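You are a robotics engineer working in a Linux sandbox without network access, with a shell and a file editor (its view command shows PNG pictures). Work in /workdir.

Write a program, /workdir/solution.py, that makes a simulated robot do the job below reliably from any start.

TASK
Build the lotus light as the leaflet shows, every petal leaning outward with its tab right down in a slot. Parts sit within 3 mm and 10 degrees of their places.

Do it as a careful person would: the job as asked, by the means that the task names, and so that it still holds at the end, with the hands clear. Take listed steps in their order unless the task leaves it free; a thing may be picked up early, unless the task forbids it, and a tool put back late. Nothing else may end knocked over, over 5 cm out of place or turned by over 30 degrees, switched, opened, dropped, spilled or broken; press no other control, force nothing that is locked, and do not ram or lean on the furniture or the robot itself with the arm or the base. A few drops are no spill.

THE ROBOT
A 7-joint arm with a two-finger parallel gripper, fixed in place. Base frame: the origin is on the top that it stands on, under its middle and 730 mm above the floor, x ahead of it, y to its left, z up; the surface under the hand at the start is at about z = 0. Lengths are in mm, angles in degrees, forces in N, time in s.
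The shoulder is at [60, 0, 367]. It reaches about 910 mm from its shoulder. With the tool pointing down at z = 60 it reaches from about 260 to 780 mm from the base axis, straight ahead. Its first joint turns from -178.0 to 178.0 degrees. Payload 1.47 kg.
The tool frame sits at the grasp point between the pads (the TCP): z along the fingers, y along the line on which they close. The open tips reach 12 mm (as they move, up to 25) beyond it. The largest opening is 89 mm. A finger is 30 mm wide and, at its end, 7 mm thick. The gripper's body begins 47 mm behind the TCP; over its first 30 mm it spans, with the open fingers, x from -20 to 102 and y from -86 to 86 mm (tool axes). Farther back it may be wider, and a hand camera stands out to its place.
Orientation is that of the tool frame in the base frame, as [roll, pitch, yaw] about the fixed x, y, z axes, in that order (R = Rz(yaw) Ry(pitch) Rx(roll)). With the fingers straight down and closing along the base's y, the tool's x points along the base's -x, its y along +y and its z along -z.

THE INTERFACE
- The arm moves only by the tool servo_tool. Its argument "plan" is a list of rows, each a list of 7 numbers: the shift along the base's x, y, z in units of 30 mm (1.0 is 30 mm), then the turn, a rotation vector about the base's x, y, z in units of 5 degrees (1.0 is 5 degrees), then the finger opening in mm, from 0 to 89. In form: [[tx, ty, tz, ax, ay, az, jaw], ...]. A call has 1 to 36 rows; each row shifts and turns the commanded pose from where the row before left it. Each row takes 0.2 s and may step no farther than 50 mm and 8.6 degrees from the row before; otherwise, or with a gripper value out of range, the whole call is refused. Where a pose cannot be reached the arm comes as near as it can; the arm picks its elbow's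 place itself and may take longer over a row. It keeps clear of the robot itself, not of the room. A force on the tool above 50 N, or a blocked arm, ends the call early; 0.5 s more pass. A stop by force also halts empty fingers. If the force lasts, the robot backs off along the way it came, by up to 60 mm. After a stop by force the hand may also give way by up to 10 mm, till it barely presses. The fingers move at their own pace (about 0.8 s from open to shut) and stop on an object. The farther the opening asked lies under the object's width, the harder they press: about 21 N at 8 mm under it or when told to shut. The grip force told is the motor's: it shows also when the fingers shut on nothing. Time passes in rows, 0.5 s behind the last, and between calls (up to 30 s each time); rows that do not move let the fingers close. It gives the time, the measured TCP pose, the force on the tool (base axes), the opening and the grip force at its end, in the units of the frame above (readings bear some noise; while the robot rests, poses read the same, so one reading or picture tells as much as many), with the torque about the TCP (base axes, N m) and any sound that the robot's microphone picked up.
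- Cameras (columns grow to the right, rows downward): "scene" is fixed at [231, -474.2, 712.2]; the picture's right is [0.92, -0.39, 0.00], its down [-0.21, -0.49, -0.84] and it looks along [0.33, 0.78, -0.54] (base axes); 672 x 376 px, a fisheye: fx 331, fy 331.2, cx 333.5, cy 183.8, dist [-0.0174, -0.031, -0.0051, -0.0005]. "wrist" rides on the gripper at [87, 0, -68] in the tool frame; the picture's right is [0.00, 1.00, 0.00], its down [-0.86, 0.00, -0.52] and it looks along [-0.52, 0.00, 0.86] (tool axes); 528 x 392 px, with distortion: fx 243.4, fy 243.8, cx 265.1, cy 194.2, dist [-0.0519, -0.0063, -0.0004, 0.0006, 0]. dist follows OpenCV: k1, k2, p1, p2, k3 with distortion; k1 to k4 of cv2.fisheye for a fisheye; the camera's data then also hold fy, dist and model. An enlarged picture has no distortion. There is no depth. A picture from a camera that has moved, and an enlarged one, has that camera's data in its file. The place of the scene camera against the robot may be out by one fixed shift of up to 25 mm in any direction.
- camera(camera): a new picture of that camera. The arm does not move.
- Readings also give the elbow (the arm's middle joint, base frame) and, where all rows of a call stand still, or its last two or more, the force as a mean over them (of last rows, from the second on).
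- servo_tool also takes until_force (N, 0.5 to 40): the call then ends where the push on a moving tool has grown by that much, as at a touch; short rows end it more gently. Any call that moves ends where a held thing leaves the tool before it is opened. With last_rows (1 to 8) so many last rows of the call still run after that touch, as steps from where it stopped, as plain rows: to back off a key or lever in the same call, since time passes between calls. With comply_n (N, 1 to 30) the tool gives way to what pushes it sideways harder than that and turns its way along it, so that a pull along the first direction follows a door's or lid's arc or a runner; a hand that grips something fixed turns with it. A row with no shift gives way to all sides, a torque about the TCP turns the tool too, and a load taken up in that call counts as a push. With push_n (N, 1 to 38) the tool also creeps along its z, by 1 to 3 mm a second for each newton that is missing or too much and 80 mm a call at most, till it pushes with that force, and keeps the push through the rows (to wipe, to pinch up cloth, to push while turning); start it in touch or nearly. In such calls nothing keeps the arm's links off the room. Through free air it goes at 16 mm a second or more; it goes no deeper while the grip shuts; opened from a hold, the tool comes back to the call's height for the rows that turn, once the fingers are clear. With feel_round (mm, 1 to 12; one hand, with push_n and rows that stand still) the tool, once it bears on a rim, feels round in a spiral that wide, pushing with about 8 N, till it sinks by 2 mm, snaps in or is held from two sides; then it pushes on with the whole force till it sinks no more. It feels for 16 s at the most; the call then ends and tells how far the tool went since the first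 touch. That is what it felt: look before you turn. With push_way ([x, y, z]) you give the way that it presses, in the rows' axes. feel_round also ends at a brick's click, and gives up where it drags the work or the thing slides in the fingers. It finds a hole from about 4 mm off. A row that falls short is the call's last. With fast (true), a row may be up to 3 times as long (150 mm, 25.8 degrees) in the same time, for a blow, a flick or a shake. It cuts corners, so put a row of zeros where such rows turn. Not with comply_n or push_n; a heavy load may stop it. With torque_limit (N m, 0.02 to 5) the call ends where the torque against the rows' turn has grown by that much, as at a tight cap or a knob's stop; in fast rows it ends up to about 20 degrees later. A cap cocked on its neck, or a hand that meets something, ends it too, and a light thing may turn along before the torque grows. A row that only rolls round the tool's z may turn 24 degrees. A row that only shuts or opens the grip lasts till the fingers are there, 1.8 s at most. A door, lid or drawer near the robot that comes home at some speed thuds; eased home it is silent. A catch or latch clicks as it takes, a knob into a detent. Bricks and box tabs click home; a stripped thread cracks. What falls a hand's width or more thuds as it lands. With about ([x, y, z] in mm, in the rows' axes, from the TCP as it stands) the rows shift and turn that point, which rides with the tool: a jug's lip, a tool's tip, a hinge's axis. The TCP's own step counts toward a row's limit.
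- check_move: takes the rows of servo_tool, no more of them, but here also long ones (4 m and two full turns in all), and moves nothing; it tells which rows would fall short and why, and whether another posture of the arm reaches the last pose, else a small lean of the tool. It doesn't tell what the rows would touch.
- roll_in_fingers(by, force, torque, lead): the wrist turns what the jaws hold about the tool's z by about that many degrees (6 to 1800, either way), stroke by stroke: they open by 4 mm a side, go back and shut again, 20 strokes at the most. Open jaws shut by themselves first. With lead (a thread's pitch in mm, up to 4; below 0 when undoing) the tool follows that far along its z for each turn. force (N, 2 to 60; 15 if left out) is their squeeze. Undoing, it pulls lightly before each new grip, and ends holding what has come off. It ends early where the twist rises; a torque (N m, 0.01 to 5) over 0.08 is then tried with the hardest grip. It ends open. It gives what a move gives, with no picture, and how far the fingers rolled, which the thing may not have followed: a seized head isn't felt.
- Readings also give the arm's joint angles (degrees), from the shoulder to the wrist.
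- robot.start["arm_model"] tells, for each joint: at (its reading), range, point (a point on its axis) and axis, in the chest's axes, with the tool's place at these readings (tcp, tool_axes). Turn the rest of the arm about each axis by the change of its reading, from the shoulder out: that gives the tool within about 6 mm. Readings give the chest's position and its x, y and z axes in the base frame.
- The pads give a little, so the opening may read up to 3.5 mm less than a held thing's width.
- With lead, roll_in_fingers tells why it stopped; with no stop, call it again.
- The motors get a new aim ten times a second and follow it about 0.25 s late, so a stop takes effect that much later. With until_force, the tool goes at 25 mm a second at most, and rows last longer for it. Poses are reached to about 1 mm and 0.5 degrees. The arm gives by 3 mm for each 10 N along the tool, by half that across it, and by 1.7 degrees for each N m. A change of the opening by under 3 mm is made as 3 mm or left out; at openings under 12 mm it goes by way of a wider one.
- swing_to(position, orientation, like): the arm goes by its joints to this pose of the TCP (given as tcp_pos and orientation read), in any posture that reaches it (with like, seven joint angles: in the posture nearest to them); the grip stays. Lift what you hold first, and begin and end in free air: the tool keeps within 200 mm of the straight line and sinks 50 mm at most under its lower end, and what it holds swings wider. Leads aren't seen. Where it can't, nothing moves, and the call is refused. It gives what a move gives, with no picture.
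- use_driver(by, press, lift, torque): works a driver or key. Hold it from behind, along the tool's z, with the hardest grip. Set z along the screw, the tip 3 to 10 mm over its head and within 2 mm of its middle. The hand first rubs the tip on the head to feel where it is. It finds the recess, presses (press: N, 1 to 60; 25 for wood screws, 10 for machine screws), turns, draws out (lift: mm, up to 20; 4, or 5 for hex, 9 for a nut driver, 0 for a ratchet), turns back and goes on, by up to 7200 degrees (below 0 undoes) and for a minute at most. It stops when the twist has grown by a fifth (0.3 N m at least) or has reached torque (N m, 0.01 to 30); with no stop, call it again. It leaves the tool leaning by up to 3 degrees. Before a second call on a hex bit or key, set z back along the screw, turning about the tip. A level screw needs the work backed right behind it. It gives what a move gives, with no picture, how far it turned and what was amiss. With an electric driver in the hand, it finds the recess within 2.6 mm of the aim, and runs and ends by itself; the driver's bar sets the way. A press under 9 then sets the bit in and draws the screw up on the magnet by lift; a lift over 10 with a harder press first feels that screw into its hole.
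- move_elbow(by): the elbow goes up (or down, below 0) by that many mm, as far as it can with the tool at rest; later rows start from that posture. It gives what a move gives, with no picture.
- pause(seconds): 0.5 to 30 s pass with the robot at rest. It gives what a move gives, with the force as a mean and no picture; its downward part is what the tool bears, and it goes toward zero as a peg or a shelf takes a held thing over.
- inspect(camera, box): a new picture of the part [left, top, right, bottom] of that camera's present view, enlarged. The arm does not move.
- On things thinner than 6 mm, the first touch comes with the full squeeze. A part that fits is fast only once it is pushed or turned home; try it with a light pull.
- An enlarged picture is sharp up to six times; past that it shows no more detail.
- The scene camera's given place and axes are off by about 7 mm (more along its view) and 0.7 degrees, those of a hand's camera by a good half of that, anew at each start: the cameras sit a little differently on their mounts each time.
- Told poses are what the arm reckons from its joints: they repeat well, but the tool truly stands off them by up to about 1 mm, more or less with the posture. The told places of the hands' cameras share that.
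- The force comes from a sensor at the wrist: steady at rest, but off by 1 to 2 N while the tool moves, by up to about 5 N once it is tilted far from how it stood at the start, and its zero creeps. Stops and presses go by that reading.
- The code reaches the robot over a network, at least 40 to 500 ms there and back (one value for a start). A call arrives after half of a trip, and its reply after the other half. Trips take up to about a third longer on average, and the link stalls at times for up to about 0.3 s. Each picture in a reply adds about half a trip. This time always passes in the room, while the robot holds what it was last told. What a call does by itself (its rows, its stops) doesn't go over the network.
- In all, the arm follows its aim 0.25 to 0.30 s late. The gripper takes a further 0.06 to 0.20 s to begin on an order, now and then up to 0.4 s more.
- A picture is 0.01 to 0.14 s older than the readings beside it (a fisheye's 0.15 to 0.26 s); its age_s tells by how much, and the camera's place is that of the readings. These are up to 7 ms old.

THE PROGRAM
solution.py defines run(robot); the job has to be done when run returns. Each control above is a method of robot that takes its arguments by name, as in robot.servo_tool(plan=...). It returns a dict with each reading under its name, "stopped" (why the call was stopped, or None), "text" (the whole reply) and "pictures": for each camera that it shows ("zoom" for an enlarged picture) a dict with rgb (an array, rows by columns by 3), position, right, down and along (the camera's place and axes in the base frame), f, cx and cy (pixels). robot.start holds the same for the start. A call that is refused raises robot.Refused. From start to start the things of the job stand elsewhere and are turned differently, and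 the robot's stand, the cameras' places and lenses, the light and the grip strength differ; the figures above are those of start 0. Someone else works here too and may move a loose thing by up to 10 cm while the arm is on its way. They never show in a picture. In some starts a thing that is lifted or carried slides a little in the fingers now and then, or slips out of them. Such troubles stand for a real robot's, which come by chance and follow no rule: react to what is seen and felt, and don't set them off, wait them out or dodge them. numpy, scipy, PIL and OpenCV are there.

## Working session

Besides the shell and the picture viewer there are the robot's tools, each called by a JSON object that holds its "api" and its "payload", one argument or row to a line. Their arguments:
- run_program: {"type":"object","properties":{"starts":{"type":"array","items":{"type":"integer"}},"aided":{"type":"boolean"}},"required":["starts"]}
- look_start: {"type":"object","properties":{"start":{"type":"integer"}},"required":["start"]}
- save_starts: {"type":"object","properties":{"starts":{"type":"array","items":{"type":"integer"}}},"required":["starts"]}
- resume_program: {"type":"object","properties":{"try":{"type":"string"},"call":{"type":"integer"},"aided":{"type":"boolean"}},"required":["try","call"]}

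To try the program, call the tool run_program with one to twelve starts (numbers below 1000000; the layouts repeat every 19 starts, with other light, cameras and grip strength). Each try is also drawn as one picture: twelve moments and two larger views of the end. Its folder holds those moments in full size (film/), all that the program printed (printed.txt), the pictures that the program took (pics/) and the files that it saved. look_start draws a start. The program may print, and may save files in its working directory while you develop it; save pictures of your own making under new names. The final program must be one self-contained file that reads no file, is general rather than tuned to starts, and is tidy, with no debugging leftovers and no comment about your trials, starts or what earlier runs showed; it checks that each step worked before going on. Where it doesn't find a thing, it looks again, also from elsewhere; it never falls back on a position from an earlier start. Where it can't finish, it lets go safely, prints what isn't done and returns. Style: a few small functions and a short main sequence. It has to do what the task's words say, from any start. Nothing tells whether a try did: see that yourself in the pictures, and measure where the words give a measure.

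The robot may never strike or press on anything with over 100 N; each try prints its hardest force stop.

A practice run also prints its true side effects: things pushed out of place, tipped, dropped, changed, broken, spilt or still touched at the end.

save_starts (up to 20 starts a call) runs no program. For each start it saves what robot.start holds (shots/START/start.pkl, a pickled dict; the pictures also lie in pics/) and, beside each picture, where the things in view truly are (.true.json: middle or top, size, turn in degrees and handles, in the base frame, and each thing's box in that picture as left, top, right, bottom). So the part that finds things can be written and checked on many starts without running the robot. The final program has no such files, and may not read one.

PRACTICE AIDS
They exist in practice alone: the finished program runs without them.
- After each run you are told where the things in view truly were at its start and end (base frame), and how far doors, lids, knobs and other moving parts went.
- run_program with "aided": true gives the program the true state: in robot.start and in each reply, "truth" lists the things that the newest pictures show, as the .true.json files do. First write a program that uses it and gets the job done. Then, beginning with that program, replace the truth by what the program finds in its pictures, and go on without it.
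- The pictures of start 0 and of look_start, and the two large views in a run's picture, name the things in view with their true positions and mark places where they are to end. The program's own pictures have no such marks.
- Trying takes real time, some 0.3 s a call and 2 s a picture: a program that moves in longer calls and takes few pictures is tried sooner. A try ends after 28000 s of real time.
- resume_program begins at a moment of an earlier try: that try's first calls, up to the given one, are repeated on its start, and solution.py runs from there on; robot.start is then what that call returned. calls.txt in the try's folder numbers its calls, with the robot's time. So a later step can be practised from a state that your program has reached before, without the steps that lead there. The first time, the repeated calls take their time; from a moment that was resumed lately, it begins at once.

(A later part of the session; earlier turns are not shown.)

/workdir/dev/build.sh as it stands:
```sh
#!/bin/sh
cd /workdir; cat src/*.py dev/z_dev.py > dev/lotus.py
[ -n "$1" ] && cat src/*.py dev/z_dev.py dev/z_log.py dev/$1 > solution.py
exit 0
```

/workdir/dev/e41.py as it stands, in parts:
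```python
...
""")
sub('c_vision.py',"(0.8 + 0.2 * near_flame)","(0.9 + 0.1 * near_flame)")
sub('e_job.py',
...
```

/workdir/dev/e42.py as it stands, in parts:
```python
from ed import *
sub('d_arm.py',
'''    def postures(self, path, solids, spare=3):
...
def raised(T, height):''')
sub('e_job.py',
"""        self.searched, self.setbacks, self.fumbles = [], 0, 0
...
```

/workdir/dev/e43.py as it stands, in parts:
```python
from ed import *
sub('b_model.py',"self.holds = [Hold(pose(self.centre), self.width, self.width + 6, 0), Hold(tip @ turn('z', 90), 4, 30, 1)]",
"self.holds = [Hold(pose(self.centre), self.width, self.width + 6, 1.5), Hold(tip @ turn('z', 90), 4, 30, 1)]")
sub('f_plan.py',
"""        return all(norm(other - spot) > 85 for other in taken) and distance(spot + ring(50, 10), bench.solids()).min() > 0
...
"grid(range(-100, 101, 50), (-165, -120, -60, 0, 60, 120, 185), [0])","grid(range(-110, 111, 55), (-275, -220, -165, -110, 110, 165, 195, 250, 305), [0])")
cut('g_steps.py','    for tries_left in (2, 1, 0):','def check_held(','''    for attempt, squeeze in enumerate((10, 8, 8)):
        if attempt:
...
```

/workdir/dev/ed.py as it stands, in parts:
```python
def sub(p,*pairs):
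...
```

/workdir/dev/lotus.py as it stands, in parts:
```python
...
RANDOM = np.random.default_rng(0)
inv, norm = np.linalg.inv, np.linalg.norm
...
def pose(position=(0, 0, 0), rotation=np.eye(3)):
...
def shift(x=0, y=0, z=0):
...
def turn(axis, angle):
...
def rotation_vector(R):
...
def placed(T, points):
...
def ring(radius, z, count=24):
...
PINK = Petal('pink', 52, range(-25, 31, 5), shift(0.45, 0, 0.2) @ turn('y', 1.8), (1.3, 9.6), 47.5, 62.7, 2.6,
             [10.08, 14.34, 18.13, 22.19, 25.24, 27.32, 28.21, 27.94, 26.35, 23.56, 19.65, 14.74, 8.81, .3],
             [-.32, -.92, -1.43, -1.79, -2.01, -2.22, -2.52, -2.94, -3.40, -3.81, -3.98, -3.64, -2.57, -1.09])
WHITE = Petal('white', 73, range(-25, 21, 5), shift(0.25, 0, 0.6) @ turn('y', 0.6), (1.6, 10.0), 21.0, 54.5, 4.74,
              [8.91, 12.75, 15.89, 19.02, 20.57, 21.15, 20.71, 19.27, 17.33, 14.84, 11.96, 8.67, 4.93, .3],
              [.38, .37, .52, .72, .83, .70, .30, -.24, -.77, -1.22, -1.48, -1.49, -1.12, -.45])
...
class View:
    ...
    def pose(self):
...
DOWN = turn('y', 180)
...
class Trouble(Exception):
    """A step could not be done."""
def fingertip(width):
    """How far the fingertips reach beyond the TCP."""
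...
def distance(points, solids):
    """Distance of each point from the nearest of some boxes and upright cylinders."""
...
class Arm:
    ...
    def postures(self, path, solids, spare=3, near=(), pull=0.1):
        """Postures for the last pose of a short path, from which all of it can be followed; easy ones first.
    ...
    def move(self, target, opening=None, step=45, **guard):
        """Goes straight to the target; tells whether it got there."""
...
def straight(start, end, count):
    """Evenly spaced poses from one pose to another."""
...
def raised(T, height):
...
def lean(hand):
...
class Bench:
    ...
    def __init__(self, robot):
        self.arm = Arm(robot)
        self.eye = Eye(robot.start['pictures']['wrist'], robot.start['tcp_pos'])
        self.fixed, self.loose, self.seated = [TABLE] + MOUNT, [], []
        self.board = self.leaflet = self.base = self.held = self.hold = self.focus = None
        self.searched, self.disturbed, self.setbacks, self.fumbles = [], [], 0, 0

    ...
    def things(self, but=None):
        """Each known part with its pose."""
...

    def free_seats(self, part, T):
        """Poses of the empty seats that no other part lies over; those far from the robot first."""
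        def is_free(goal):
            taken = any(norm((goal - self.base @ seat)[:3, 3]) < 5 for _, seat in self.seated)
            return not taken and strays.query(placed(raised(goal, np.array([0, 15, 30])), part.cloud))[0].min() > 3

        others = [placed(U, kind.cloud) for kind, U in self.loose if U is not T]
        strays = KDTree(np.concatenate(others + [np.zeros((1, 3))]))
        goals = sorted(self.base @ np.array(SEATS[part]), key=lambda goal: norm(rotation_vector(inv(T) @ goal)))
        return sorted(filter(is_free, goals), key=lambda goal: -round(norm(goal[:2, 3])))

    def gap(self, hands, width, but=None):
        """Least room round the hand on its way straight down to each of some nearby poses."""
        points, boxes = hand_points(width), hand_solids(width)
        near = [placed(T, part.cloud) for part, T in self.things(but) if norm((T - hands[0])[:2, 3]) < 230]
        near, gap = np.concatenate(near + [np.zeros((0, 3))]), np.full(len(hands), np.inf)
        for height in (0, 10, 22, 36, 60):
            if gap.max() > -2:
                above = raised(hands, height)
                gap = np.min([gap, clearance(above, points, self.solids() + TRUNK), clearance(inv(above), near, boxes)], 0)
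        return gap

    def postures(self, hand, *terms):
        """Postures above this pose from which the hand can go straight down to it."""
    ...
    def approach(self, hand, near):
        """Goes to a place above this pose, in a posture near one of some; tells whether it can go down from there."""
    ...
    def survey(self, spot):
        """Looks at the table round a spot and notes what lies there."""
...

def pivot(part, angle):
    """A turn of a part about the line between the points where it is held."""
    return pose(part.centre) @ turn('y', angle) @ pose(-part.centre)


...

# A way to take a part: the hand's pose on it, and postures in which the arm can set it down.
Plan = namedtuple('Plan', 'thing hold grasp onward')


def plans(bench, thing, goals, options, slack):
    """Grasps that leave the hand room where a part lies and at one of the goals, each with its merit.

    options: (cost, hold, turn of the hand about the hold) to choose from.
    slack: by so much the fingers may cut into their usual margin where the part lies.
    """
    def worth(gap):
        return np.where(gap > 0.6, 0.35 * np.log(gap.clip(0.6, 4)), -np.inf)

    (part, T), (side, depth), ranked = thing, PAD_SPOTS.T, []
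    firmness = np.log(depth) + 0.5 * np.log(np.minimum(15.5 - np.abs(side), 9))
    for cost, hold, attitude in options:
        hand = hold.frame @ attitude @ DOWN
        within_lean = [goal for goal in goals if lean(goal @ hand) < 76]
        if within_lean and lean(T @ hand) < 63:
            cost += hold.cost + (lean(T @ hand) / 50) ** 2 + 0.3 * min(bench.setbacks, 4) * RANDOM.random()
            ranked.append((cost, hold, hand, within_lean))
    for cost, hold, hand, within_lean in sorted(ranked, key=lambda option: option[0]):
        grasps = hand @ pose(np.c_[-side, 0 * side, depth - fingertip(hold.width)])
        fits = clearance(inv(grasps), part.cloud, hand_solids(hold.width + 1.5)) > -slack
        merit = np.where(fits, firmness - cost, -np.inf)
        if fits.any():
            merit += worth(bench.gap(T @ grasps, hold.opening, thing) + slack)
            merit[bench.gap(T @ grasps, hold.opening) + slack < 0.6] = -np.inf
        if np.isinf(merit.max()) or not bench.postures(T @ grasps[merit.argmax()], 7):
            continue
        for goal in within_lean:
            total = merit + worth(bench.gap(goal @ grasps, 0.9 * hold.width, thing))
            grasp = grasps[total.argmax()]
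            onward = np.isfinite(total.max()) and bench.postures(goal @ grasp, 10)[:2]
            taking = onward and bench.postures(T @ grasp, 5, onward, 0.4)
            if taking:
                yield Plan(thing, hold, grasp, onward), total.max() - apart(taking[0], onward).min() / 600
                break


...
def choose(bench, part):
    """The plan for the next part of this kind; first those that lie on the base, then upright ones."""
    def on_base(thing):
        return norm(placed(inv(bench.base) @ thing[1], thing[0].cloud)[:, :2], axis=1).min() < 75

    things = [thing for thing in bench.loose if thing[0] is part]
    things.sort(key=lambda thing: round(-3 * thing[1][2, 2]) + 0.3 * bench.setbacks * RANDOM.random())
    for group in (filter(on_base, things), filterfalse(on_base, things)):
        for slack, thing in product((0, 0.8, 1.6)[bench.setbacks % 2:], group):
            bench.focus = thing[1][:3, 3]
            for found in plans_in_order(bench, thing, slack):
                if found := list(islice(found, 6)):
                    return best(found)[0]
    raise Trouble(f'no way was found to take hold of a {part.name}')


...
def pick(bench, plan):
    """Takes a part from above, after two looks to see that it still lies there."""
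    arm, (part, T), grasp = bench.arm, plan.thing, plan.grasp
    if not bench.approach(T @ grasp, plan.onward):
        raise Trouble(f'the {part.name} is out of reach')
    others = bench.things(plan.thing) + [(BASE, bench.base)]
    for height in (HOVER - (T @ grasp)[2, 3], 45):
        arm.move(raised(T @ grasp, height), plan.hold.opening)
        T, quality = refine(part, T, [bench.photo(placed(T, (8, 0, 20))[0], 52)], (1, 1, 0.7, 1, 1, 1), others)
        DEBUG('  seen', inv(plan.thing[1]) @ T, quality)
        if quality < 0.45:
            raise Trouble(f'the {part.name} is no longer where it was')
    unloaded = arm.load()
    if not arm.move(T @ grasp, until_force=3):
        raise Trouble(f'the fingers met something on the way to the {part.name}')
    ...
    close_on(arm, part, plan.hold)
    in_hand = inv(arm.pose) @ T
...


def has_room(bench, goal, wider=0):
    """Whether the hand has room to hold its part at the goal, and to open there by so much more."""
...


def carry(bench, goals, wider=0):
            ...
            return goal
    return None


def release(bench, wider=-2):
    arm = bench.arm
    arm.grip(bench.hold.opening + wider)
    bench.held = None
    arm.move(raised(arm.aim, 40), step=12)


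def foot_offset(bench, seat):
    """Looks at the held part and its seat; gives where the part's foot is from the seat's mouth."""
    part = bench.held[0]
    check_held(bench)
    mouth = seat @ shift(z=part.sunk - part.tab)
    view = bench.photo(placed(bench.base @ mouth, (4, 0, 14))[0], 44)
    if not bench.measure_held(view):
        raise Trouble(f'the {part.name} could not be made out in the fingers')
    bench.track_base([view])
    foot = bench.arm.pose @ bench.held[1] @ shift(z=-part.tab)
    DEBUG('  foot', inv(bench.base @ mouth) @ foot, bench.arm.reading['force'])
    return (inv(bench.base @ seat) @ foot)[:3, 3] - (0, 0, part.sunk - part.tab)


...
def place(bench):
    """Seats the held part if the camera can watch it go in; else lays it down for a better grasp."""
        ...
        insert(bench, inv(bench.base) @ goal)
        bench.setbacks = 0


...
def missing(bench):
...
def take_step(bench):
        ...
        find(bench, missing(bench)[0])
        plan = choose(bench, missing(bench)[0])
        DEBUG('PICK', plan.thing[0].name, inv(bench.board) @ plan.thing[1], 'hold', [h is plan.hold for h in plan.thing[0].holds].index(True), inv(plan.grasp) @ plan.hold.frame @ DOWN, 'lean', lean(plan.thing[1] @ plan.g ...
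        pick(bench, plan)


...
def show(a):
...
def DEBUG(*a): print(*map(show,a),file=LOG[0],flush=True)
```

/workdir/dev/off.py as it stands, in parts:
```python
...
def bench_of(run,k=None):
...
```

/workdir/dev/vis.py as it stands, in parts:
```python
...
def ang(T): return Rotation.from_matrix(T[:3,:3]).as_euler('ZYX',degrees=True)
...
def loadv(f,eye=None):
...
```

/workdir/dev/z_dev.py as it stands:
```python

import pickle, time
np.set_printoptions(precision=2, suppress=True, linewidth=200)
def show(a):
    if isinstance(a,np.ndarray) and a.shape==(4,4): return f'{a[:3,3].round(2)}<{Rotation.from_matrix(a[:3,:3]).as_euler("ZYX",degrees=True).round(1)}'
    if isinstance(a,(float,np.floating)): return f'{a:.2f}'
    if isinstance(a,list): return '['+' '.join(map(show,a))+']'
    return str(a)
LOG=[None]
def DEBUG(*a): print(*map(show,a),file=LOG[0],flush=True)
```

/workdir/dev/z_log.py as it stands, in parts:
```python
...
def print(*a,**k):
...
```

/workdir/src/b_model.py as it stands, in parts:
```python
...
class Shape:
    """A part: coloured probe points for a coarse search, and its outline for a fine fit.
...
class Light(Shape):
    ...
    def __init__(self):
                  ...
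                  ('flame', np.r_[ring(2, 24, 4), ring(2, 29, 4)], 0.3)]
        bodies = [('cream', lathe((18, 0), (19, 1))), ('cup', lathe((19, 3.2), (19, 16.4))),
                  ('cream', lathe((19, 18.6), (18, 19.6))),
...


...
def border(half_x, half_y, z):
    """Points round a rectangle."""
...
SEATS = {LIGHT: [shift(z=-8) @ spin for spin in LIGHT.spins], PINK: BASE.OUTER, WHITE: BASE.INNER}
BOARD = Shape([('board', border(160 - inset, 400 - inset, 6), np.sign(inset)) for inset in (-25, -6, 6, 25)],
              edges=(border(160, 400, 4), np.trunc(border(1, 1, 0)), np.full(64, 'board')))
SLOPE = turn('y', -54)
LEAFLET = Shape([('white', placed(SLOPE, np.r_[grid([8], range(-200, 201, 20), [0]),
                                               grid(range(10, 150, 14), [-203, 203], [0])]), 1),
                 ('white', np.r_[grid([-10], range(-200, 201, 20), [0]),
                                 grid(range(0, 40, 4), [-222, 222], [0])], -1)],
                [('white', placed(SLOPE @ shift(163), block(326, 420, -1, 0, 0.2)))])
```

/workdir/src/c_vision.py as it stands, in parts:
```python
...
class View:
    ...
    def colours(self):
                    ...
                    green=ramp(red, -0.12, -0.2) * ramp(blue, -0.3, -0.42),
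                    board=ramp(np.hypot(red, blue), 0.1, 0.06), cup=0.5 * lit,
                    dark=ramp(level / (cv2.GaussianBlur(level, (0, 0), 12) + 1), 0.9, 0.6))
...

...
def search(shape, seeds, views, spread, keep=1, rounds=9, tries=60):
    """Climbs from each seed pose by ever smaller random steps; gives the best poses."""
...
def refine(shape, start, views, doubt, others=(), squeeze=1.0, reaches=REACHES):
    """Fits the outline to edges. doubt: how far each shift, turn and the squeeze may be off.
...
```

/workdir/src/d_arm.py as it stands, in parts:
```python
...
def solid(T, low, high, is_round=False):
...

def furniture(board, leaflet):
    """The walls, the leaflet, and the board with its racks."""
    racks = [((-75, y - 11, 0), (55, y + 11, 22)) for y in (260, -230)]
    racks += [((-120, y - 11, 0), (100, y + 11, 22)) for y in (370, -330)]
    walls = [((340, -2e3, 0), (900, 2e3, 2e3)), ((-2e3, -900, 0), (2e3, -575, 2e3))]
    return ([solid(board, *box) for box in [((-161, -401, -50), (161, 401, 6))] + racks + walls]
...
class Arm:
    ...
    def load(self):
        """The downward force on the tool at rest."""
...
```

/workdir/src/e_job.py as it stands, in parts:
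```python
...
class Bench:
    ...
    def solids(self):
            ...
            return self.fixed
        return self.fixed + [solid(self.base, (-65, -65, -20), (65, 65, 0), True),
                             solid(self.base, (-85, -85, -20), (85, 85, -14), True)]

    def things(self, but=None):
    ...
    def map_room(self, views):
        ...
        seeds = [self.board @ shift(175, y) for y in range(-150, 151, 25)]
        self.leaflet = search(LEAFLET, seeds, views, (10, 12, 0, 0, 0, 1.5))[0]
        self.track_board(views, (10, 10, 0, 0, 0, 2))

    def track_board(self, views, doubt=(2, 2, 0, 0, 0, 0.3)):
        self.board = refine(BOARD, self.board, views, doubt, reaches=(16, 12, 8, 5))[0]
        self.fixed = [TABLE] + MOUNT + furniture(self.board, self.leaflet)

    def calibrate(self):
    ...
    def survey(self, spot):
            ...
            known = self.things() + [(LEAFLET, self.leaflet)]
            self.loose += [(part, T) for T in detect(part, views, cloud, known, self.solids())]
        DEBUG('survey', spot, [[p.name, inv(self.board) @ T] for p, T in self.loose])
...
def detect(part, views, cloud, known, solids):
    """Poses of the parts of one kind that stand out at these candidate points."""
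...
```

```bash
cd /workdir; rm -rf src_v033; cp -r src src_v033; cd dev; cat ed.py; python - <<'E'
from ed import *
sub('b_model.py',"""BOARD = Shape([('board', border(160 - inset, 400 - inset, 6), np.sign(inset)) for inset in (-25, -6, 6, 25)],
              edges=(border(160, 400, 4), np.trunc(border(1, 1, 0)), np.full(64, 'board')))
""","""RACKS = [(-10, 260, 65), (-10, -230, 65), (-10, 370, 110), (-10, -330, 110)]  # middle and half length
BOARD = Shape([('board', border(160 - inset, 400 - inset, 6), np.sign(inset)) for inset in (-25, -6, 6, 25)],
              edges=(np.concatenate([border(160, 400, 4)] + [border(half, 11, 22) + (x, y, 0) for x, y, half in RACKS]),
                     np.tile(np.trunc(border(1, 1, 0)), (5, 1)), np.repeat(['board'] + 4 * ['any'], 64)))
""","('cup', lathe","('any', lathe")
sub('c_vision.py',"cup=0.5 * lit","any=0.5 * lit")
sub('d_arm.py','''def furniture(board, leaflet):
    """The walls, the leaflet, and the board with its racks."""
    racks = [((-75, y - 11, 0), (55, y + 11, 22)) for y in (260, -230)]
    racks += [((-120, y - 11, 0), (100, y + 11, 22)) for y in (370, -330)]
''','''def furniture(board, leaflet):
    """The board with its racks, the walls and, last, the leaflet."""
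    racks = [((x - half, y - 11, 0), (x + half, y + 11, 22)) for x, y, half in RACKS]
''')
sub('e_job.py',"""        return self.fixed + [solid(self.base, (-65, -65, -20), (65, 65, 0), True),
                             solid(self.base, (-85, -85, -20), (85, 85, -14), True)]
""","""        return [solid(self.base, (-65, -65, -20), (65, 65, 0), True),
                solid(self.base, (-85, -85, -20), (85, 85, -14), True)] + self.fixed
""","""        self.leaflet = search(LEAFLET, seeds, views, (10, 12, 0, 0, 0, 1.5))[0]
        self.track_board(views, (10, 10, 0, 0, 0, 2))

    def track_board(self, views, doubt=(2, 2, 0, 0, 0, 0.3)):
        self.board = refine(BOARD, self.board, views, doubt, reaches=(16, 12, 8, 5))[0]
""","""        leaflet = search(LEAFLET, seeds, views, (10, 12, 0, 0, 0, 1.5))[0]
        self.leaflet = refine(LEAFLET, leaflet, views, (5, 5, 0, 0, 0, 1), reaches=(8, 5, 3, 2))[0]
        self.track_board(views, (10, 10, 0, 0, 0, 2))

    def track_board(self, views, doubt=(2, 2, 0, 0, 0, 0.3)):
        self.board = refine(BOARD, self.board, views, doubt, reaches=(10, 6, 4, 2))[0]
""","detect(part, views, cloud, known, self.solids())]","detect(part, views, cloud, known, self.solids()[:-1])]")
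E
sh build.sh; cat > t38.py <<'E'
from off import *
import json
for d in sorted(glob.glob('/workdir/runs/02[5-9]*')+glob.glob('/workdir/runs/03[0-9]*'))[int(sys.argv[1])::2]:
    s=int(d.split('start')[1])%19; tr=[t for t in json.load(open(f'/workdir/shots/{s}/pics/000_scene.true.json'))['things'] if 'board' in t['name']]
    if not tr or not glob.glob(d+'/v010.pkl'): continue
    b=bench_of(d.split('/')[-1]); eye=loadv(d+'/v010.pkl').eye; vs=[loadv(f'{d}/v{i:03d}.pkl',eye) for i in (1,2,3)]
    old=b.board; b.map_room(vs); c=np.array(tr[0]['centre'][:2])
    def err(B): return np.r_[B[:2,:2].T@(B[:2,3]-c),ang(B)[0]-tr[0]['yaw']-90].round(1)
    print(d[-11:],err(old),err(b.board),show(inv(b.board)@b.leaflet))
E
python t38.py 0 > /tmp/o1 & python t38.py 1 > /tmp/o2; wait; cat /tmp/o1 /tmp/o2 | sort;  python t30.py 033_start12 160 3 | cut -c1-200 | tail -1
```

```text
def sub(p,*pairs):
    p='/workdir/src/'+p; s=open(p).read()
    for a,b in zip(pairs[::2],pairs[1::2]):
        assert s.count(a)==1,(p,a,s.count(a))
        s=s.replace(a,b)
    open(p,'w').write(s)
def cut(p,a,b,new):
    p='/workdir/src/'+p; s=open(p).read(); i=s.index(a); j=s.index(b,i) if b else len(s); open(p,'w').write(s[:i]+new+s[j:])
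/027_start0 [ 1.7  2.1 -0.5] [-2.3  5.3  0.1] [170.31  -4.33   0.  ]<[-1. -0. -0.]
/027_start9 [1.  0.3 0.1] [1.  1.2 0.1] [168.41   1.21   0.  ]<[ 0.1 -0.   0. ]
/028_start1 [ 0.5 -0.2  0.2] [0.4 0.6 0.1] [169.34   5.22   0.  ]<[ 0.3 -0.  -0. ]
/028_start2 [ 3.6  1.9 -0.3] [ 0.8  6.1 -0.8] [164.24 -17.29   0.  ]<[ 0.6 -0.  -0. ]
/028_start3 [ 0.  -0.8 -0.2] [ 0.   1.7 -0.1] [175.04   4.34  -0.  ]<[-0.7  0.   0. ]
/029_start1 [ 0.2 -0.5 -0. ] [ 0.2  0.9 -0.1] [168.85   3.67  -0.  ]<[ 0.3  0.  -0. ]
/029_start2 [ 2.9  3.5 -0.4] [-1.4  5.4  0.1] [175.93 -18.43   0.  ]<[ 0.1 -0.  -0. ]
/029_start3 [-0.   2.2  0.5] [0.3 1.2 0.5] [175.62   8.37   0.  ]<[-0.8 -0.  -0. ]
/030_start5 [ 5.2 -1.5  0.7] [ 6.3 -0.2  0.9] [172.33   2.09  -0.  ]<[-0.3 -0.   0. ]
/030_start6 [ 2.4 -0.6  0.4] [ 3.8 -0.1  0.5] [171.67   3.33  -0.  ]<[-0.9 -0.   0. ]
/030_start7 [ 0.4  1.5 -0.1] [-0.5  3.8  0.2] [174.39 -37.27   0.  ]<[-2.6 -0.  -0. ]
/030_start8 [ 2.1 -3.3  0.8] [ 1.9 -2.7  0.7] [173.98   1.96   0.  ]<[ 0.6 -0.   0. ]
027_start15 [-0.1  0.6  0.1] [0.  2.1 0.1] [177.73  11.4   -0.  ]<[-1.3  0.   0. ]
030_start10 [ 1.9 -1.1  0.5] [ 2.4 -0.2  0.4] [182.56  33.24   0.  ]<[ 0.3 -0.   0. ]
030_start11 [ 0.3 -0.4 -0. ] [0.  0.8 0. ] [175.7  14.6   0. ]<[-0.3 -0.   0. ]
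031_start12 [ 2.2  1.3 -0.4] [ 1.2  2.3 -0.2] [167.7   -1.29  -0.  ]<[ 0.6 -0.   0. ]
031_start13 [-0.5  1.2 -0.1] [-1.   2.8  0.1] [175.99  12.73   0.  ]<[-2.1 -0.   0. ]
031_start14 [-0.5 -0.   0.1] [-0.4  0.3  0.1] [178.43  25.92   0.  ]<[ 1.5 -0.   0. ]
031_start16 [-1.3  0.1 -0.1] [-1.3  1.6  0. ] [181.24  -3.18  -0.  ]<[ 0.3 -0.   0. ]
031_start17 [0.9 0.2 0.4] [1.3 0.5 0.4] [176.8  -34.77  -0.  ]<[1.1 0.  0. ]
032_start14 [-0.5 -0.1  0.1] [-0.4  0.1  0.1] [178.4  26.    0. ]<[ 1.5 -0.   0. ]
033_start12 [ 0.5 -0.3 -0.1] [ 0.7 -0.  -0.1] [167.9    1.96  -0.  ]<[ 0.3 -0.  -0. ]
033_start13 [-0.1  0.9 -0. ] [-0.6  2.1  0.1] [176.4   13.49   0.  ]<[-2. -0.  0.]
033_start16 [-2.5 -0.1 -0.3] [-2.4  1.6 -0.2] [181.47  -3.25  -0.  ]<[ 0.3 -0.   0. ]
033_start17 [0.8 0.8 0.3] [0.8 1.5 0.4] [178.09 -36.18  -0.  ]<[0.9 0.  0. ]
pink petal [372.74 308.95  11.83]<[-143.4   45.3   12.1]
```

```bash
cd /workdir/dev; python - <<'E'
from ed import *
sub('e_job.py',"self.searched, self.disturbed, self.setbacks, self.fumbles = [], [], 0, 0","self.searched, self.disturbed, self.tried, self.setbacks, self.fumbles = [], [], [], 0, 0",
"""    def free_seats(self, part, T):
        \"\"\"Poses of the empty seats that no other part lies over; those far from the robot first.\"\"\"
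        def is_free(goal):
            taken = any(norm((goal - self.base @ seat)[:3, 3]) < 5 for _, seat in self.seated)
            return not taken and strays.query(placed(raised(goal, np.array([0, 15, 30])), part.cloud))[0].min() > 3

        others = [placed(U, kind.cloud) for kind, U in self.loose if U is not T]
        strays = KDTree(np.concatenate(others + [np.zeros((1, 3))]))
""","""    def free_seats(self, part, T):
        \"\"\"Poses of the empty seats that no other part lies over; those far from the robot first.\"\"\"
        def is_free(goal):
            taken = any(norm((goal - self.base @ seat)[:3, 3]) < 5 for _, seat in self.seated)
            return not taken and strays.query(placed(raised(goal, np.array([0, 15, 30])), part.cloud))[0].min() > 3

        strays = KDTree(surfaces(thing for thing in self.loose if thing[1] is not T))
""","""        near = [placed(T, part.cloud) for part, T in self.things(but) if norm((T - hands[0])[:2, 3]) < 230]
        near, gap = np.concatenate(near + [np.zeros((0, 3))]), np.full(len(hands), np.inf)
""","""        near = surfaces(thing for thing in self.things(but) if norm((thing[1] - hands[0])[:2, 3]) < 230)
        gap = np.full(len(hands), np.inf)
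""","""def pivot(part, angle):""","""def surfaces(things):
    \"\"\"Points all over some parts; never none, as the origin is among them.\"\"\"
    return np.concatenate([np.zeros((1, 3))] + [placed(T, part.cloud) for part, T in things])


def pivot(part, angle):""")
sub('f_plan.py',"""        if within_lean and lean(T @ hand) < 63:
            cost += hold.cost + (lean(T @ hand) / 50) ** 2 + 0.3 * min(bench.setbacks, 4) * RANDOM.random()
            ranked.append((cost, hold, hand, within_lean))
""","""        if within_lean and lean(T @ hand) < 63 and not any(alike(T @ hand, other) for other in bench.tried):
            ranked.append((cost + hold.cost + (lean(T @ hand) / 50) ** 2, hold, hand, within_lean))
""","""                yield Plan(thing, hold, grasp, onward), total""","""                yield Plan(thing, hold, hand, grasp, onward), total""",
"""# A way to take a part: the hand's pose on it, and postures in which the arm can set it down.
Plan = namedtuple('Plan', 'thing hold grasp onward')
""","""# A way to take a part: how the hand stands to the hold, its exact pose on the part, and postures to set it down in.
Plan = namedtuple('Plan', 'thing hold stance grasp onward')


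def alike(T, U):
    return norm((T - U)[:3, 3]) < 8 and norm(rotation_vector(inv(T) @ U)) < 13
""","""    \"\"\"Grasps that leave the hand room where a part lies and at one of the goals, each with its merit.
""","""    \"\"\"Grasps not yet tried that leave the hand room where a part lies and at one of the goals, with their merits.
""","""    things.sort(key=lambda thing: round(-3 * thing[1][2, 2]) + 0.3 * bench.setbacks * RANDOM.random())
""","""    things.sort(key=lambda thing: round(-3 * thing[1][2, 2]))
""","""    raise Trouble(f'no way was found to take hold of a {part.name}')
""","""    return None


def drags(bench, thing):
    \"\"\"Poses in which the shut fingers press on a part, each with a shift that draws it into the open.\"\"\"
    def room(points):
        return np.minimum(distance(points, bench.solids()), others.query(points)[0] - 1.5)

    def is_clear(way):
        return room(cloud + np.linspace((0, 0, 2), way + (0, 0, 2), 12)[:, None]).min() >= min(room(cloud).min(), 0)

    (part, T), others = thing, KDTree(surfaces(bench.things(thing)))
    cloud, spots = placed(T, part.cloud[::4]), placed(T, [part.centre, (0, 0, 5)])
    spots[:, 2] = [cloud[norm((cloud - spot)[:, :2], axis=1) < 10, 2].max(initial=spot[2]) for spot in spots]
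    ways = sorted(np.r_[ring(60, 0, 12), ring(30, 0, 12)], key=lambda way: -room(spots[0] + way + ring(50, 50)).mean())
    for way, spot, tilt, yaw in product(filter(is_clear, ways), spots, (15, 30, 45), (0, 45, -45, 90, -90)):
        heading = turn('z', np.degrees(np.arctan2(way[1], way[0])) + yaw)
        hand = pose(spot) @ heading @ turn('y', tilt) @ DOWN @ shift(13, 0, -fingertip(0))
        path = straight(hand, pose(way) @ hand, 3)
        if (not any(alike(hand, other) for other in bench.tried) and all(bench.gap(T[None], 0, thing) > 0 for T in path)
                and bench.postures(hand, 5) and bench.postures(path[-1], 5)):
            yield hand, way
""")
sub('g_steps.py',"""    if not bench.approach(T @ grasp, plan.onward):
        raise Trouble(f'the {part.name} is out of reach')
    others""","""    bench.tried.append(T @ plan.stance)
    if not bench.approach(T @ grasp, plan.onward):
        raise Trouble(f'the {part.name} is out of reach')
    others""","""def has_room(""","""def drag_clear(bench, part):
    \"\"\"With the shut fingers pressed lightly on it, slides a part that cannot be gripped to a more open place.\"\"\"
    arm = bench.arm
    for hand, way in (drag for thing in bench.loose if thing[0] is part for drag in drags(bench, thing)):
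        bench.tried.append(hand)
        if bench.approach(hand, [arm.joints]):
            DEBUG('DRAG',inv(bench.board)@hand,way)
            arm.move(raised(hand, 12), 0)
            arm.move(raised(hand, -6), step=1.5, until_force=2)
            DEBUG('  touch',arm.pose-hand,arm.reading['force'],arm.load())
            arm.move(shift(*way[:2], -0.7) @ arm.aim, step=4, until_force=6)
            DEBUG('  dragged',(arm.pose-hand)[:3,3],arm.reading['force'],arm.load())
            arm.move(raised(arm.aim, 20), step=5)
            bench.focus = arm.pose[:3, 3]
            raise Trouble(f'the {part.name} had to be drawn into the open')
    bench.tried = []
    raise Trouble(f'no way was found to take hold of a {part.name}')


def has_room(""","""        bench.setbacks = 0
""","""        bench.setbacks, bench.tried = 0, []
""","""        plan = choose(bench, missing(bench)[0])
""","""        plan = choose(bench, missing(bench)[0])
        if plan is None:
            return drag_clear(bench, missing(bench)[0])
""")
sub('g_steps.py',"DEBUG('  touch',arm.pose-hand,","DEBUG('  touch',(arm.pose-hand)[:3,3],")
E
sh build.sh; cat > t39.py <<'E'
from off import *
import lotus; lotus.DEBUG=lambda *a:None
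b=bench_of(sys.argv[1],int(sys.argv[2]))
for thing in b.loose:
    t0=time.process_time(); D=list(islice(drags(b,thing),2)); print(thing[0].name,show(inv(b.board)@thing[1]),[(show(inv(b.board)@h),w.round()) for h,w in D],round(time.process_time()-t0,2))
E
python t39.py 033_start13 283; python t39.py 033_start17 163;  python t39.py 033_start12 158
```

```text
white petal [62.2 60.8 15.7]<[ 127.8  -62.4 -179.1] [('[41.99 91.15 41.81]<[ -75.  -45. -180.]', array([30., 52.,  0.])), ('[51.76 85.52 41.81]<[-165.  -45. -180.]', array([30., 52.,  0.]))] 0.72
white petal [ -56.79 -231.66   24.26]<[-92.6  -1.9  -2.5] [('[ -49.59 -238.76   90.77]<[ -0.3 -15.  180. ]', array([-60.,   0.,   0.])), ('[ -51.4  -234.32   90.77]<[ 44.7 -15.  180. ]', array([-60.,   0.,   0.]))] 0.31
white petal [  33.46 -229.6    23.56]<[-89.2   4.8   0.1] [] 0.2
pink petal [-27.96 315.48  19.13]<[60.1 35.7 -0.1] [('[ -5.42 348.39  53.76]<[ 29.7 -15.  180. ]', array([-52., -30.,   0.])), ('[ -9.22 351.33  53.76]<[  74.7  -15.  -180. ]', array([-52., -30.,   0.]))] 0.46
white petal [-100.47 -328.65   22.97]<[-88.8   2.4   0.3] [] 0.37
white petal [ 179.77 -341.45    6.17]<[-6.7 73.2  7.7] [('[ 202.25 -348.71   33.53]<[-179.9  -15.  -180. ]', array([30.,  0.,  0.])), ('[ 208.51 -342.42   33.53]<[  90.1  -15.  -180. ]', array([30.,  0.,  0.]))] 0.45
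white petal [ -10.62 -330.47   22.15]<[-89.5   1.4   0.5] [] 0.47
white petal [ -55.93 -229.67   22.15]<[-89.9   2.4   0. ] [] 0.6
white petal [  34.39 -229.77   22.2 ]<[-89.6   2.6   0.2] [] 0.26
pink petal [156.51  57.93  23.26]<[ 157.9  -32.5 -170.1] [('[125.26  60.32  47.34]<[-74.9 -15.  180. ]', array([-52.,  30.,   0.])), ('[129.06  63.25  47.34]<[-29.9 -15.  180. ]', array([-52.,  30.,   0.]))] 0.43
```

```bash
cd /workdir/dev; python - <<'E'
from ed import *
sub('f_plan.py',"""        return room(cloud + np.linspace((0, 0, 2), way + (0, 0, 2), 12)[:, None]).min() >= min(room(cloud).min(), 0)
""","""        return T[2, 2] < 0.97 and room(cloud + np.linspace(way / 4, way, 10)[:, None]).min() > -3
""")
E
cat > z_drag.py <<'E'

# dev harness: drags each lying petal twice, then stops
def build(bench):
    bench.focus = bench.base[:3, 3]
    for part in (PINK, WHITE):
        for k in range(3):
            bench.searched=[]; bench.loose=[]
            bench.survey(placed(bench.board, {PINK: (60, 310,25), WHITE: (60, -280,25)}[part])[0])
            try: drag_clear(bench, part)
            except Trouble as t: print(t)
E
sh build.sh z_drag.py; python t39.py 033_start13 283;python t39.py 033_start12 158
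```

```text
white petal [62.2 60.8 15.7]<[ 127.8  -62.4 -179.1] [('[41.99 91.15 41.81]<[ -75.  -45. -180.]', array([30., 52.,  0.])), ('[51.76 85.52 41.81]<[-165.  -45. -180.]', array([30., 52.,  0.]))] 0.68
white petal [-100.47 -328.65   22.97]<[-88.8   2.4   0.3] [] 0.01
white petal [ 179.77 -341.45    6.17]<[-6.7 73.2  7.7] [('[ 202.25 -348.71   33.53]<[-179.9  -15.  -180. ]', array([30.,  0.,  0.])), ('[ 208.51 -342.42   33.53]<[  90.1  -15.  -180. ]', array([30.,  0.,  0.]))] 0.45
white petal [ -10.62 -330.47   22.15]<[-89.5   1.4   0.5] [] 0.01
white petal [ -55.93 -229.67   22.15]<[-89.9   2.4   0. ] [] 0.01
white petal [  34.39 -229.77   22.2 ]<[-89.6   2.6   0.2] [] 0.01
pink petal [156.51  57.93  23.26]<[ 157.9  -32.5 -170.1] [('[125.26  60.32  47.34]<[-74.9 -15.  180. ]', array([-52.,  30.,   0.])), ('[129.06  63.25  47.34]<[-29.9 -15.  180. ]', array([-52.,  30.,   0.]))] 0.39
```

{"api": "run_program", "payload": {
  "starts": [12,17]
}}

```text
start 12: the program ran to its end; ended at 305 s after 143 calls; force stops 0; side effects: none; picture: runs/034_start12/film.png
truly, at the start (base frame, mm): electric tea light middle [441.0, 116.0, 25.0], turned -45.0 degrees; pink lotus petal middle [-16.0, 333.0, 40.0], turned -45.0 degrees; pink lotus petal middle [44.0, 422.0, 22.0], turned 117.0 degrees; pink lotus petal middle [139.0, 477.0, 12.0], turned -131.0 degrees; pink lotus petal middle [93.0, 287.0, 40.0], turned -45.0 degrees; pink lotus petal middle [157.0, 351.0, 40.0], turned -45.0 degrees; white lotus petal middle [469.0, -153.0, 45.0], turned -45.0 degrees; white lotus petal middle [533.0, -89.0, 45.0], turned -45.0 degrees; white lotus petal middle [691.0, 56.0, 4.0], turned 31.0 degrees; white lotus petal middle [431.0,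 -50.0, 45.0], turned -45.0 degrees; white lotus petal middle [494.0, 13.0, 45.0], turned -45.0 degrees; lotus leaflet middle [487.0, 346.0, 133.0], turned -45.0 degrees; lotus project board middle [300.0, 158.0, 11.0], turned -45.0 degrees; lotus base middle [275.0, 134.0, 16.0], turned -45.0 degrees
truly, at the end (base frame, mm): electric tea light middle [441.0, 116.0, 25.0], turned -45.0 degrees; pink lotus petal middle [-16.0, 333.0, 40.0], turned -45.0 degrees; pink lotus petal middle [49.0, 434.0, 22.0], turned 118.0 degrees; pink lotus petal middle [139.0, 477.0, 12.0], turned -131.0 degrees; pink lotus petal middle [93.0, 287.0, 40.0], turned -45.0 degrees; pink lotus petal middle [157.0, 351.0, 40.0], turned -45.0 degrees; white lotus petal middle [470.0, -153.0, 45.0], turned -45.0 degrees; white lotus petal middle [533.0, -89.0, 45.0], turned -45.0 degrees; white lotus petal middle [691.0, 56.0, 4.0], turned 31.0 degrees; white lotus petal middle [431.0, -50.0, 45.0], turned -45.0 degrees; white lotus petal middle [494.0, 13.0, 45.0], turned -45.0 degrees; lotus leaflet middle [487.0, 346.0, 133.0], turned -45.0 degrees
the pink petal had to be drawn into the open
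the pink petal had to be drawn into the open
the pink petal had to be drawn into the open
the white petal had to be drawn into the open
the white petal had to be drawn into the open
the white petal had to be drawn into the open
Not in place: tea light, pink petal, pink petal, pink petal, pink petal, pink petal, white petal, white petal, white petal, white petal, white petal.

start 17: the program ran to its end; ended at 268 s after 126 calls; force stops 0; side effects: none; picture: runs/034_start17/film.png
truly, at the start (base frame, mm): electric tea light middle [406.0, -157.0, 25.0], turned -91.0 degrees; pink lotus petal middle [224.0, 247.0, 40.0], turned -90.0 degrees; pink lotus petal middle [310.0, 241.0, 21.0], turned 60.0 degrees; pink lotus petal middle [450.0, 283.0, 14.0], turned -155.0 degrees; pink lotus petal middle [269.0, 137.0, 40.0], turned -90.0 degrees; pink lotus petal middle [359.0, 137.0, 40.0], turned -90.0 degrees; white lotus petal middle [224.0, -440.0, 45.0], turned -90.0 degrees; white lotus petal middle [314.0, -440.0, 45.0], turned -90.0 degrees; white lotus petal middle [404.0, -440.0, 45.0], turned -90.0 degrees; white lotus petal middle [269.0, -340.0, 45.0], turned -90.0 degrees; white lotus petal middle [359.0, -340.0, 45.0], turned -90.0 degrees; lotus base middle [289.0, -100.0, 16.0], turned -90.0 degrees; lotus project board middle [324.0, -100.0, 11.0], turned -90.0 degrees
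truly, at the end (base frame, mm): electric tea light middle [438.0, -211.0, 24.0], turned -87.0 degrees; pink lotus petal middle [224.0, 247.0, 40.0], turned -90.0 degrees; pink lotus petal middle [316.0, 239.0, 20.0], turned 62.0 degrees; pink lotus petal middle [450.0, 282.0, 14.0], turned -154.0 degrees; pink lotus petal middle [269.0, 137.0, 40.0], turned -90.0 degrees; pink lotus petal middle [359.0, 137.0, 40.0], turned -90.0 degrees; white lotus petal middle [224.0, -440.0, 45.0], turned -90.0 degrees; white lotus petal middle [314.0, -440.0, 45.0], turned -90.0 degrees; white lotus petal middle [404.0, -440.0, 45.0], turned -90.0 degrees; white lotus petal middle [269.0, -340.0, 45.0], turned -90.0 degrees; white lotus petal middle [359.0, -340.0, 45.0], turned -90.0 degrees; lotus leaflet middle [597.0, -133.0, 133.0], turned -89.0 degrees; lotus project board middle [324.0, -100.0, 11.0], turned -90.0 degrees; lotus base middle [289.0, -100.0, 16.0], turned -90.0 degrees
the pink petal had to be drawn into the open
the pink petal had to be drawn into the open
the pink petal had to be drawn into the open
no way was found to take hold of a white petal
no way was found to take hold of a white petal
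the white petal had to be drawn into the open
Not in place: tea light, pink petal, pink petal, pink petal, pink petal, pink petal, white petal, white petal, white petal, white petal, white petal.
```

```bash
cd /workdir; grep -h "DRAG\|touch\|dragged\|  move\|survey" runs/034_start12/log.txt runs/034_start17/log.txt | cut -c1-230
```

```text
survey [123.87 422.32  25.  ] [[pink petal [-100.6   368.23   22.09]<[-88.9   1.3   0.1]] [pink petal [ -2.05 338.83  18.69]<[72.3 32.9 -2.1]] [pink petal [-55.04 258.59  22.39]<[-89.6   1.7   0.3]] [pink petal [138.48 347.2   17.
DRAG [  2.85 375.85  54.95]<[135.4 -15.  180. ] [30.  0.  0.]
  move 77.80 short by [ 0.24 -0.03  1.85] stopped in row 13: the force on the tool changed by as much as was ask []
  touch [ 0.24 -0.03 -4.15] [-0.10 0.40 0.40] -0.30
  dragged [30.34  0.27 -4.85] [-1.00 -0.20 2.30] -1.79
survey [121.89 419.68  25.  ] [[pink petal [-100.61  368.02   22.13]<[-89.    1.2   0.4]] [pink petal [  5.85 329.85  18.55]<[73.9 33.3 -1. ]] [pink petal [-55.36 258.35  22.11]<[-89.4   1.5  -0.1]] [pink petal [138.42 347.37  17.
DRAG [ 10.4  358.17  54.57]<[-134.5  -15.   180. ] [ 0. 30.  0.]
  move 115.60 short by [0.07 0.2  2.33] stopped in row 12: the force on the tool changed by as much as was ask []
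  touch [ 0.07  0.2  -3.67] [-0.10 -0.20 1.00] -0.93
  move 118.40 short by [  0.  -20.4   0. ] stopped in row 5: the force on the tool changed by as much as was aske []
  dragged [ 0.07  9.8  -4.37] [0.10 -0.10 0.30] -0.25
survey [122.27 419.4   25.  ] [[pink petal [-100.59  368.3    22.47]<[-88.6   1.3  -0. ]] [pink petal [  6.41 330.36  20.44]<[82.9 33.8 12.6]] [pink petal [-54.92 258.94  22.95]<[-89.3   1.7   0.3]] [pink petal [138.4  347.27  17.
DRAG [ 14.73 357.03  55.64]<[-104.6  -15.  -180. ] [-15.    25.98   0.  ]
  move 161.10 short by [-0.22  0.27  1.56] stopped in row 12: the force on the tool changed by as much as was ask []
  touch [-0.22  0.27 -4.44] [-0.30 -0.10 0.70] -0.72
  dragged [-15.42  25.67  -5.34] [-0.20 -0.10 0.00] 0.07
survey [535.86  -0.69  25.  ] [[white petal [ -55.14 -231.54   22.73]<[-89.5   1.7  -0. ]] [white petal [ -99.92 -330.78   22.87]<[-89.3   2.7   0.4]] [white petal [  34.63 -231.76   22.42]<[-89.5   1.3  -0.3]] [white petal [ -10.
DRAG [ 202.95 -351.24   33.72]<[-179.7  -15.   180. ] [30.  0.  0.]
  move 204.00 short by [ 0.35 -0.11  6.48] stopped in row 9: the force on the tool changed by as much as was aske []
  touch [ 0.35 -0.11  0.48] [-0.50 0.00 0.10] -0.09
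  dragged [30.55 -0.31 -0.02] [-0.40 0.10 -0.20] 0.14
survey [538.9   3.   25. ] [[white petal [ -55.21 -231.75   23.21]<[-89.5   1.5  -0.2]] [white petal [ -99.89 -331.12   23.12]<[-89.5   2.2   0.1]] [white petal [  34.58 -231.81   22.82]<[-89.6   1.6  -0.2]] [white petal [ -10.12 
DRAG [ 208.83 -344.75   33.67]<[ 90.4 -15.  180. ] [30.  0.  0.]
  move 256.00 short by [1.   0.16 3.03] stopped in row 13: the force on the tool changed by as much as was ask []
  touch [ 1.    0.16 -2.97] [-0.50 0.20 0.60] -0.45
  dragged [30.6  -0.14 -4.27] [-0.50 0.10 -0.10] 0.06
survey [539.     3.16  25.  ] [[white petal [ -55.19 -231.68   23.23]<[-89.4   1.7  -0.2]] [white petal [ -99.88 -331.47   23.16]<[-89.7   1.6  -0.2]] [white petal [  34.6  -231.79   22.82]<[-89.6   1.6  -0.1]] [white petal [ -10.
DRAG [ 204.45 -355.78   33.87]<[-134.6  -15.   180. ] [30.  0.  0.]
  move 296.50 short by [0.19 0.65 2.43] stopped in row 12: the force on the tool changed by as much as was ask []
  touch [ 0.19  0.65 -3.57] [-0.40 -0.30 0.60] -0.46
  dragged [30.79  0.05 -4.27] [-0.30 -0.10 0.00] -0.09
survey [383.21 212.82  25.  ] [[pink petal [-99.74 368.76  22.97]<[-89.4   1.3  -0. ]] [pink petal [-54.85 259.14  23.54]<[-89.9   2.   -0.1]] [pink petal [-28.04 315.2   18.49]<[59.9 35.4 -0.1]] [pink petal [ 35.18 258.37  22.62]
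DRAG [-17.15 344.93  53.29]<[ 179.8  -15.  -180. ] [30.  0.  0.]
  move 84.90 short by [-0.29 -0.77  2.61] stopped in row 12: the force on the tool changed by as much as was ask []
  touch [-0.29 -0.77 -3.39] [0.70 -1.00 2.10] -1.48
  dragged [30.61  0.03 -4.69] [0.50 -0.80 0.60] -0.78
survey [383.07 211.11  25.  ] [[pink petal [-99.82 368.88  22.92]<[-89.2   1.6   0. ]] [pink petal [-54.66 259.5   23.61]<[-89.9   2.6   0.4]] [pink petal [-27.45 315.45  18.53]<[58.3 35.4 -0.2]] [pink petal [ 34.91 258.67  22.7 ]
DRAG [-13.92 340.24  53.35]<[-135.2  -15.  -180. ] [30.  0.  0.]
  move 124.00 short by [-0.13 -0.56  2.95] stopped in row 12: the force on the tool changed by as much as was ask []
  touch [-0.13 -0.56 -3.05] [1.10 -0.50 1.30] -1.27
  dragged [30.47  0.04 -3.75] [0.70 -0.60 0.40] -0.26
survey [383.35 211.36  25.  ] [[pink petal [-99.95 368.84  22.87]<[-89.5   1.4  -0.3]] [pink petal [-54.94 258.94  23.26]<[-90.    1.5  -0.2]] [pink petal [-27.16 315.31  18.38]<[58.3 35.6 -0.1]] [pink petal [ 34.83 258.3   22.46]
DRAG [-13.58 349.    53.08]<[ 134.8  -15.  -180. ] [30.  0.  0.]
  move 162.70 short by [0.83 0.35 2.62] stopped in row 13: the force on the tool changed by as much as was ask []
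  touch [ 0.83  0.35 -3.38] [-0.20 -0.10 1.60] -1.56
  dragged [31.13  0.05 -4.08] [0.00 -0.10 1.00] -0.88
survey [ 385.27 -378.97   25.  ] [[white petal [-100.06 -331.18   23.19]<[-89.6   2.7  -0.1]] [white petal [ -55.03 -231.7    23.2 ]<[-90.2   1.8  -0.2]] [white petal [ -10.05 -331.42   22.91]<[-90.1   2.2  -0.1]] [white petal [  
survey [ 383.95 -378.22   25.  ] [[white petal [ -99.93 -331.04   22.85]<[-89.9   2.8   0.2]] [white petal [ -55.2  -231.62   22.79]<[-89.9   1.9  -0.2]] [white petal [ -10.25 -331.43   22.31]<[-90.    2.1  -0.5]] [white petal [  
survey [ 383.98 -378.48   25.  ] [[white petal [ -99.97 -330.84   23.2 ]<[-89.7   3.    0.1]] [white petal [ -55.47 -231.56   23.24]<[-89.7   2.   -0.7]] [white petal [ -10.12 -331.38   22.59]<[-90.3   2.2  -0.1]] [white petal [  
DRAG [ 78.23 -47.28  53.29]<[119.9 -15.  180. ] [ 30.   -51.96   0.  ]
  move 258.40 short by [ 0.23 -0.51  5.91] stopped in row 10: the force on the tool changed by as much as was ask []
  touch [ 0.23 -0.51 -0.09] [-0.70 -0.40 1.30] -1.04
  dragged [ 30.93 -51.81   0.01] [-0.60 -0.50 1.20] -0.97
```

```bash
cd /workdir; grep -h "detect" runs/034_start17/log.txt | tail -22 | grep -v " 0.[89]. -\?[0-9.]*$" | cut -c1-230; grep "^photo" runs/034_start17/log.txt | tail -3; cd dev; python - <<'E'
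from ed import *
sub('g_steps.py',"""            arm.move(shift(*way[:2], -0.7) @ arm.aim, step=4, until_force=6)
""","""            arm.move(arm.aim, push_n=4, push_way=[0, 0, -1])
            DEBUG('  touch2',(arm.pose-hand)[:3,3],arm.reading['force'],arm.reading['text'][:200])
            arm.aim = arm.pose
            arm.move(pose(way) @ arm.aim, step=3, push_n=4, push_way=[0, 0, -1])
            arm.aim = arm.pose
""")
E
sed -i 's/range(3)/range(2)/' z_drag.py; sh build.sh z_drag.py; python t30.py 034_start17 25 3 | cut -c1-220
```

```text
detect white petal [ 400.27 -167.97   24.  ] [ 388.16 -150.42   62.37]<[-114.7    4.9 -157.4] [0.00 0.29 0.00 0.32 0.24 0.35 0.30 0.27 0.37] 0.24 1.63
detect white petal [ 421.27 -153.97   24.  ] [ 391.95 -124.17   16.23]<[ -86.5  -80.1 -158.8] [0.00 0.00 0.45 0.00 0.45 0.45 0.00 0.46 0.45] 0.27 -4.03
detect white petal [ 407.27 -167.97   54.  ] [ 407.   -145.66   70.87]<[ 167.    35.  -158.2] [0.00 0.58 0.38 0.45 0.58 0.58 0.44 0.57 0.58] 0.23 -6.04
detect tea light [ 407.27 -167.97   39.  ] [ 406.22 -156.38    6.01]<[-52.6  -0.6   0.2] [0.64 0.64 0.64 0.00 0.64 0.51 0.61 0.51 0.00 0.64 0.51 0.61 0.51] 0.48 0.19
detect white petal [ 391.95 -160.22   24.  ] [ 392.15 -124.07   14.69]<[ -83.7  -81.8 -162. ] [0.00 0.46 0.48 0.00 0.47 0.47 0.00 0.47 0.47] 0.31 -2.90
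detect white petal [ 405.95 -174.22   39.  ] [ 419.04 -124.86   12.34]<[-54.2 -87.  121.4] [0.47 0.00 0.00 0.00 0.46 0.47 0.00 0.45 0.47] 0.28 -1.68
detect white petal [ 419.95 -160.22   24.  ] [ 392.3  -123.99   14.52]<[ -85.5  -82.1 -160.5] [0.00 0.00 0.47 0.43 0.46 0.48 0.00 0.46 0.47] 0.31 -2.76
detect white petal [ 405.95 -160.22    9.  ] [ 392.16 -124.01   15.33]<[ -84.1  -80.7 -161.7] [0.00 0.00 0.00 0.45 0.47 0.46 0.00 0.46 0.46] 0.30 -3.29
detect white petal [ 405.95 -160.22   54.  ] [ 424.5  -136.73   16.05]<[177.2   0.4 -43.8] [0.32 0.53 0.38 0.00 0.53 0.53 0.00 0.53 0.53] 0.23 4.48
detect tea light [ 405.95 -167.22   39.  ] [ 406.41 -156.32    5.71]<[-158.     0.4    0.9] [0.56 0.56 0.57 0.00 0.49 0.46 0.56 0.46 0.00 0.49 0.46 0.56 0.46] 0.49 0.59
detect white petal [ 391.98 -160.48   24.  ] [ 400.33 -122.15   15.33]<[ -94.9  -82.2 -165.4] [0.00 0.00 0.00 0.55 0.54 0.54 0.00 0.54 0.54] 0.28 -3.65
photo 25 227.70 [ 466.6 -321.7  328.5]<[ 35.  15. 180.]
photo 26 230.00 [ 384.3 -278.8  328.2]<[ 90.1  14.7 179.9]
photo 27 239.00 [ 302.5 -321.3  328.6]<[144.9  14.8 180. ]
detect white petal [ 209.98 -454.48   24.  ] [ 224.02 -429.38   23.2 ]<[-89.6   3.1   0.1] [0.66 0.54 0.66 0.54 0.66 0.66 0.54 0.66 0.66] 0.93 -0.99
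detect white petal [ 258.98 -349.48   39.  ] [ 268.44 -330.11   23.24]<[-89.7   1.9  -0.7] [0.73 0.73 0.73 0.52 0.73 0.73 0.52 0.73 0.73] 0.94 -1.01
detect white petal [ 300.98 -447.48   39.  ] [ 313.82 -429.9    22.61]<[-90.1   2.1  -0.2] [0.68 0.58 0.58 0.58 0.68 0.68 0.58 0.68 0.68] 0.98 -0.45
detect white petal [ 349.98 -342.48   39.  ] [ 358.4  -330.25   22.59]<[-89.3   1.8  -0.4] [0.74 0.74 0.74 0.55 0.74 0.74 0.55 0.74 0.74] 0.98 -0.42
detect white petal [ 391.98 -440.48   54.  ] [ 403.44 -430.07   22.26]<[-89.3   2.1  -0.4] [0.69 0.69 0.69 0.60 0.69 0.69 0.60 0.69 0.70] 0.98 -0.07
detect white petal [ 391.98 -160.48   24.  ] [ 392.82 -124.26   14.67]<[ -81.7  -82.8 -165.3] [0.00 0.00 0.00 0.43 0.45 0.45 0.00 0.45 0.45] 0.30 -3.11
detect white petal [ 412.98 -167.48   24.  ] [ 392.61 -124.24   14.78]<[ -84.6  -82.4 -161.9] [0.00 0.00 0.00 0.45 0.45 0.46 0.00 0.45 0.45] 0.30 -3.10
detect white petal [ 405.98 -160.48   54.  ] [ 419.78 -125.31   13.34]<[-83.4 -86.5 149.3] [0.00 0.00 0.00 0.50 0.47 0.47 0.00 0.47 0.47] 0.27 -2.51
detect tea light [ 405.98 -167.48   39.  ] [ 406.26 -156.69    5.86]<[-52.4  -0.8  -0. ] [0.62 0.62 0.62 0.00 0.62 0.49 0.58 0.50 0.00 0.62 0.49 0.58 0.50] 0.48 0.38
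time 8.075203486
white petal [ 224.02 -429.38   23.2 ]<[-89.6   3.1   0.1]
white petal [ 268.44 -330.11   23.24]<[-89.7   1.9  -0.7]
white petal [ 313.82 -429.9    22.61]<[-90.1   2.1  -0.2]
white petal [ 358.4  -330.25   22.59]<[-89.3   1.8  -0.4]
white petal [ 403.44 -430.07   22.26]<[-89.3   2.1  -0.4]
tea light [ 406.26 -156.69    6.24]<[-52.4  -0.8  -0. ]
```

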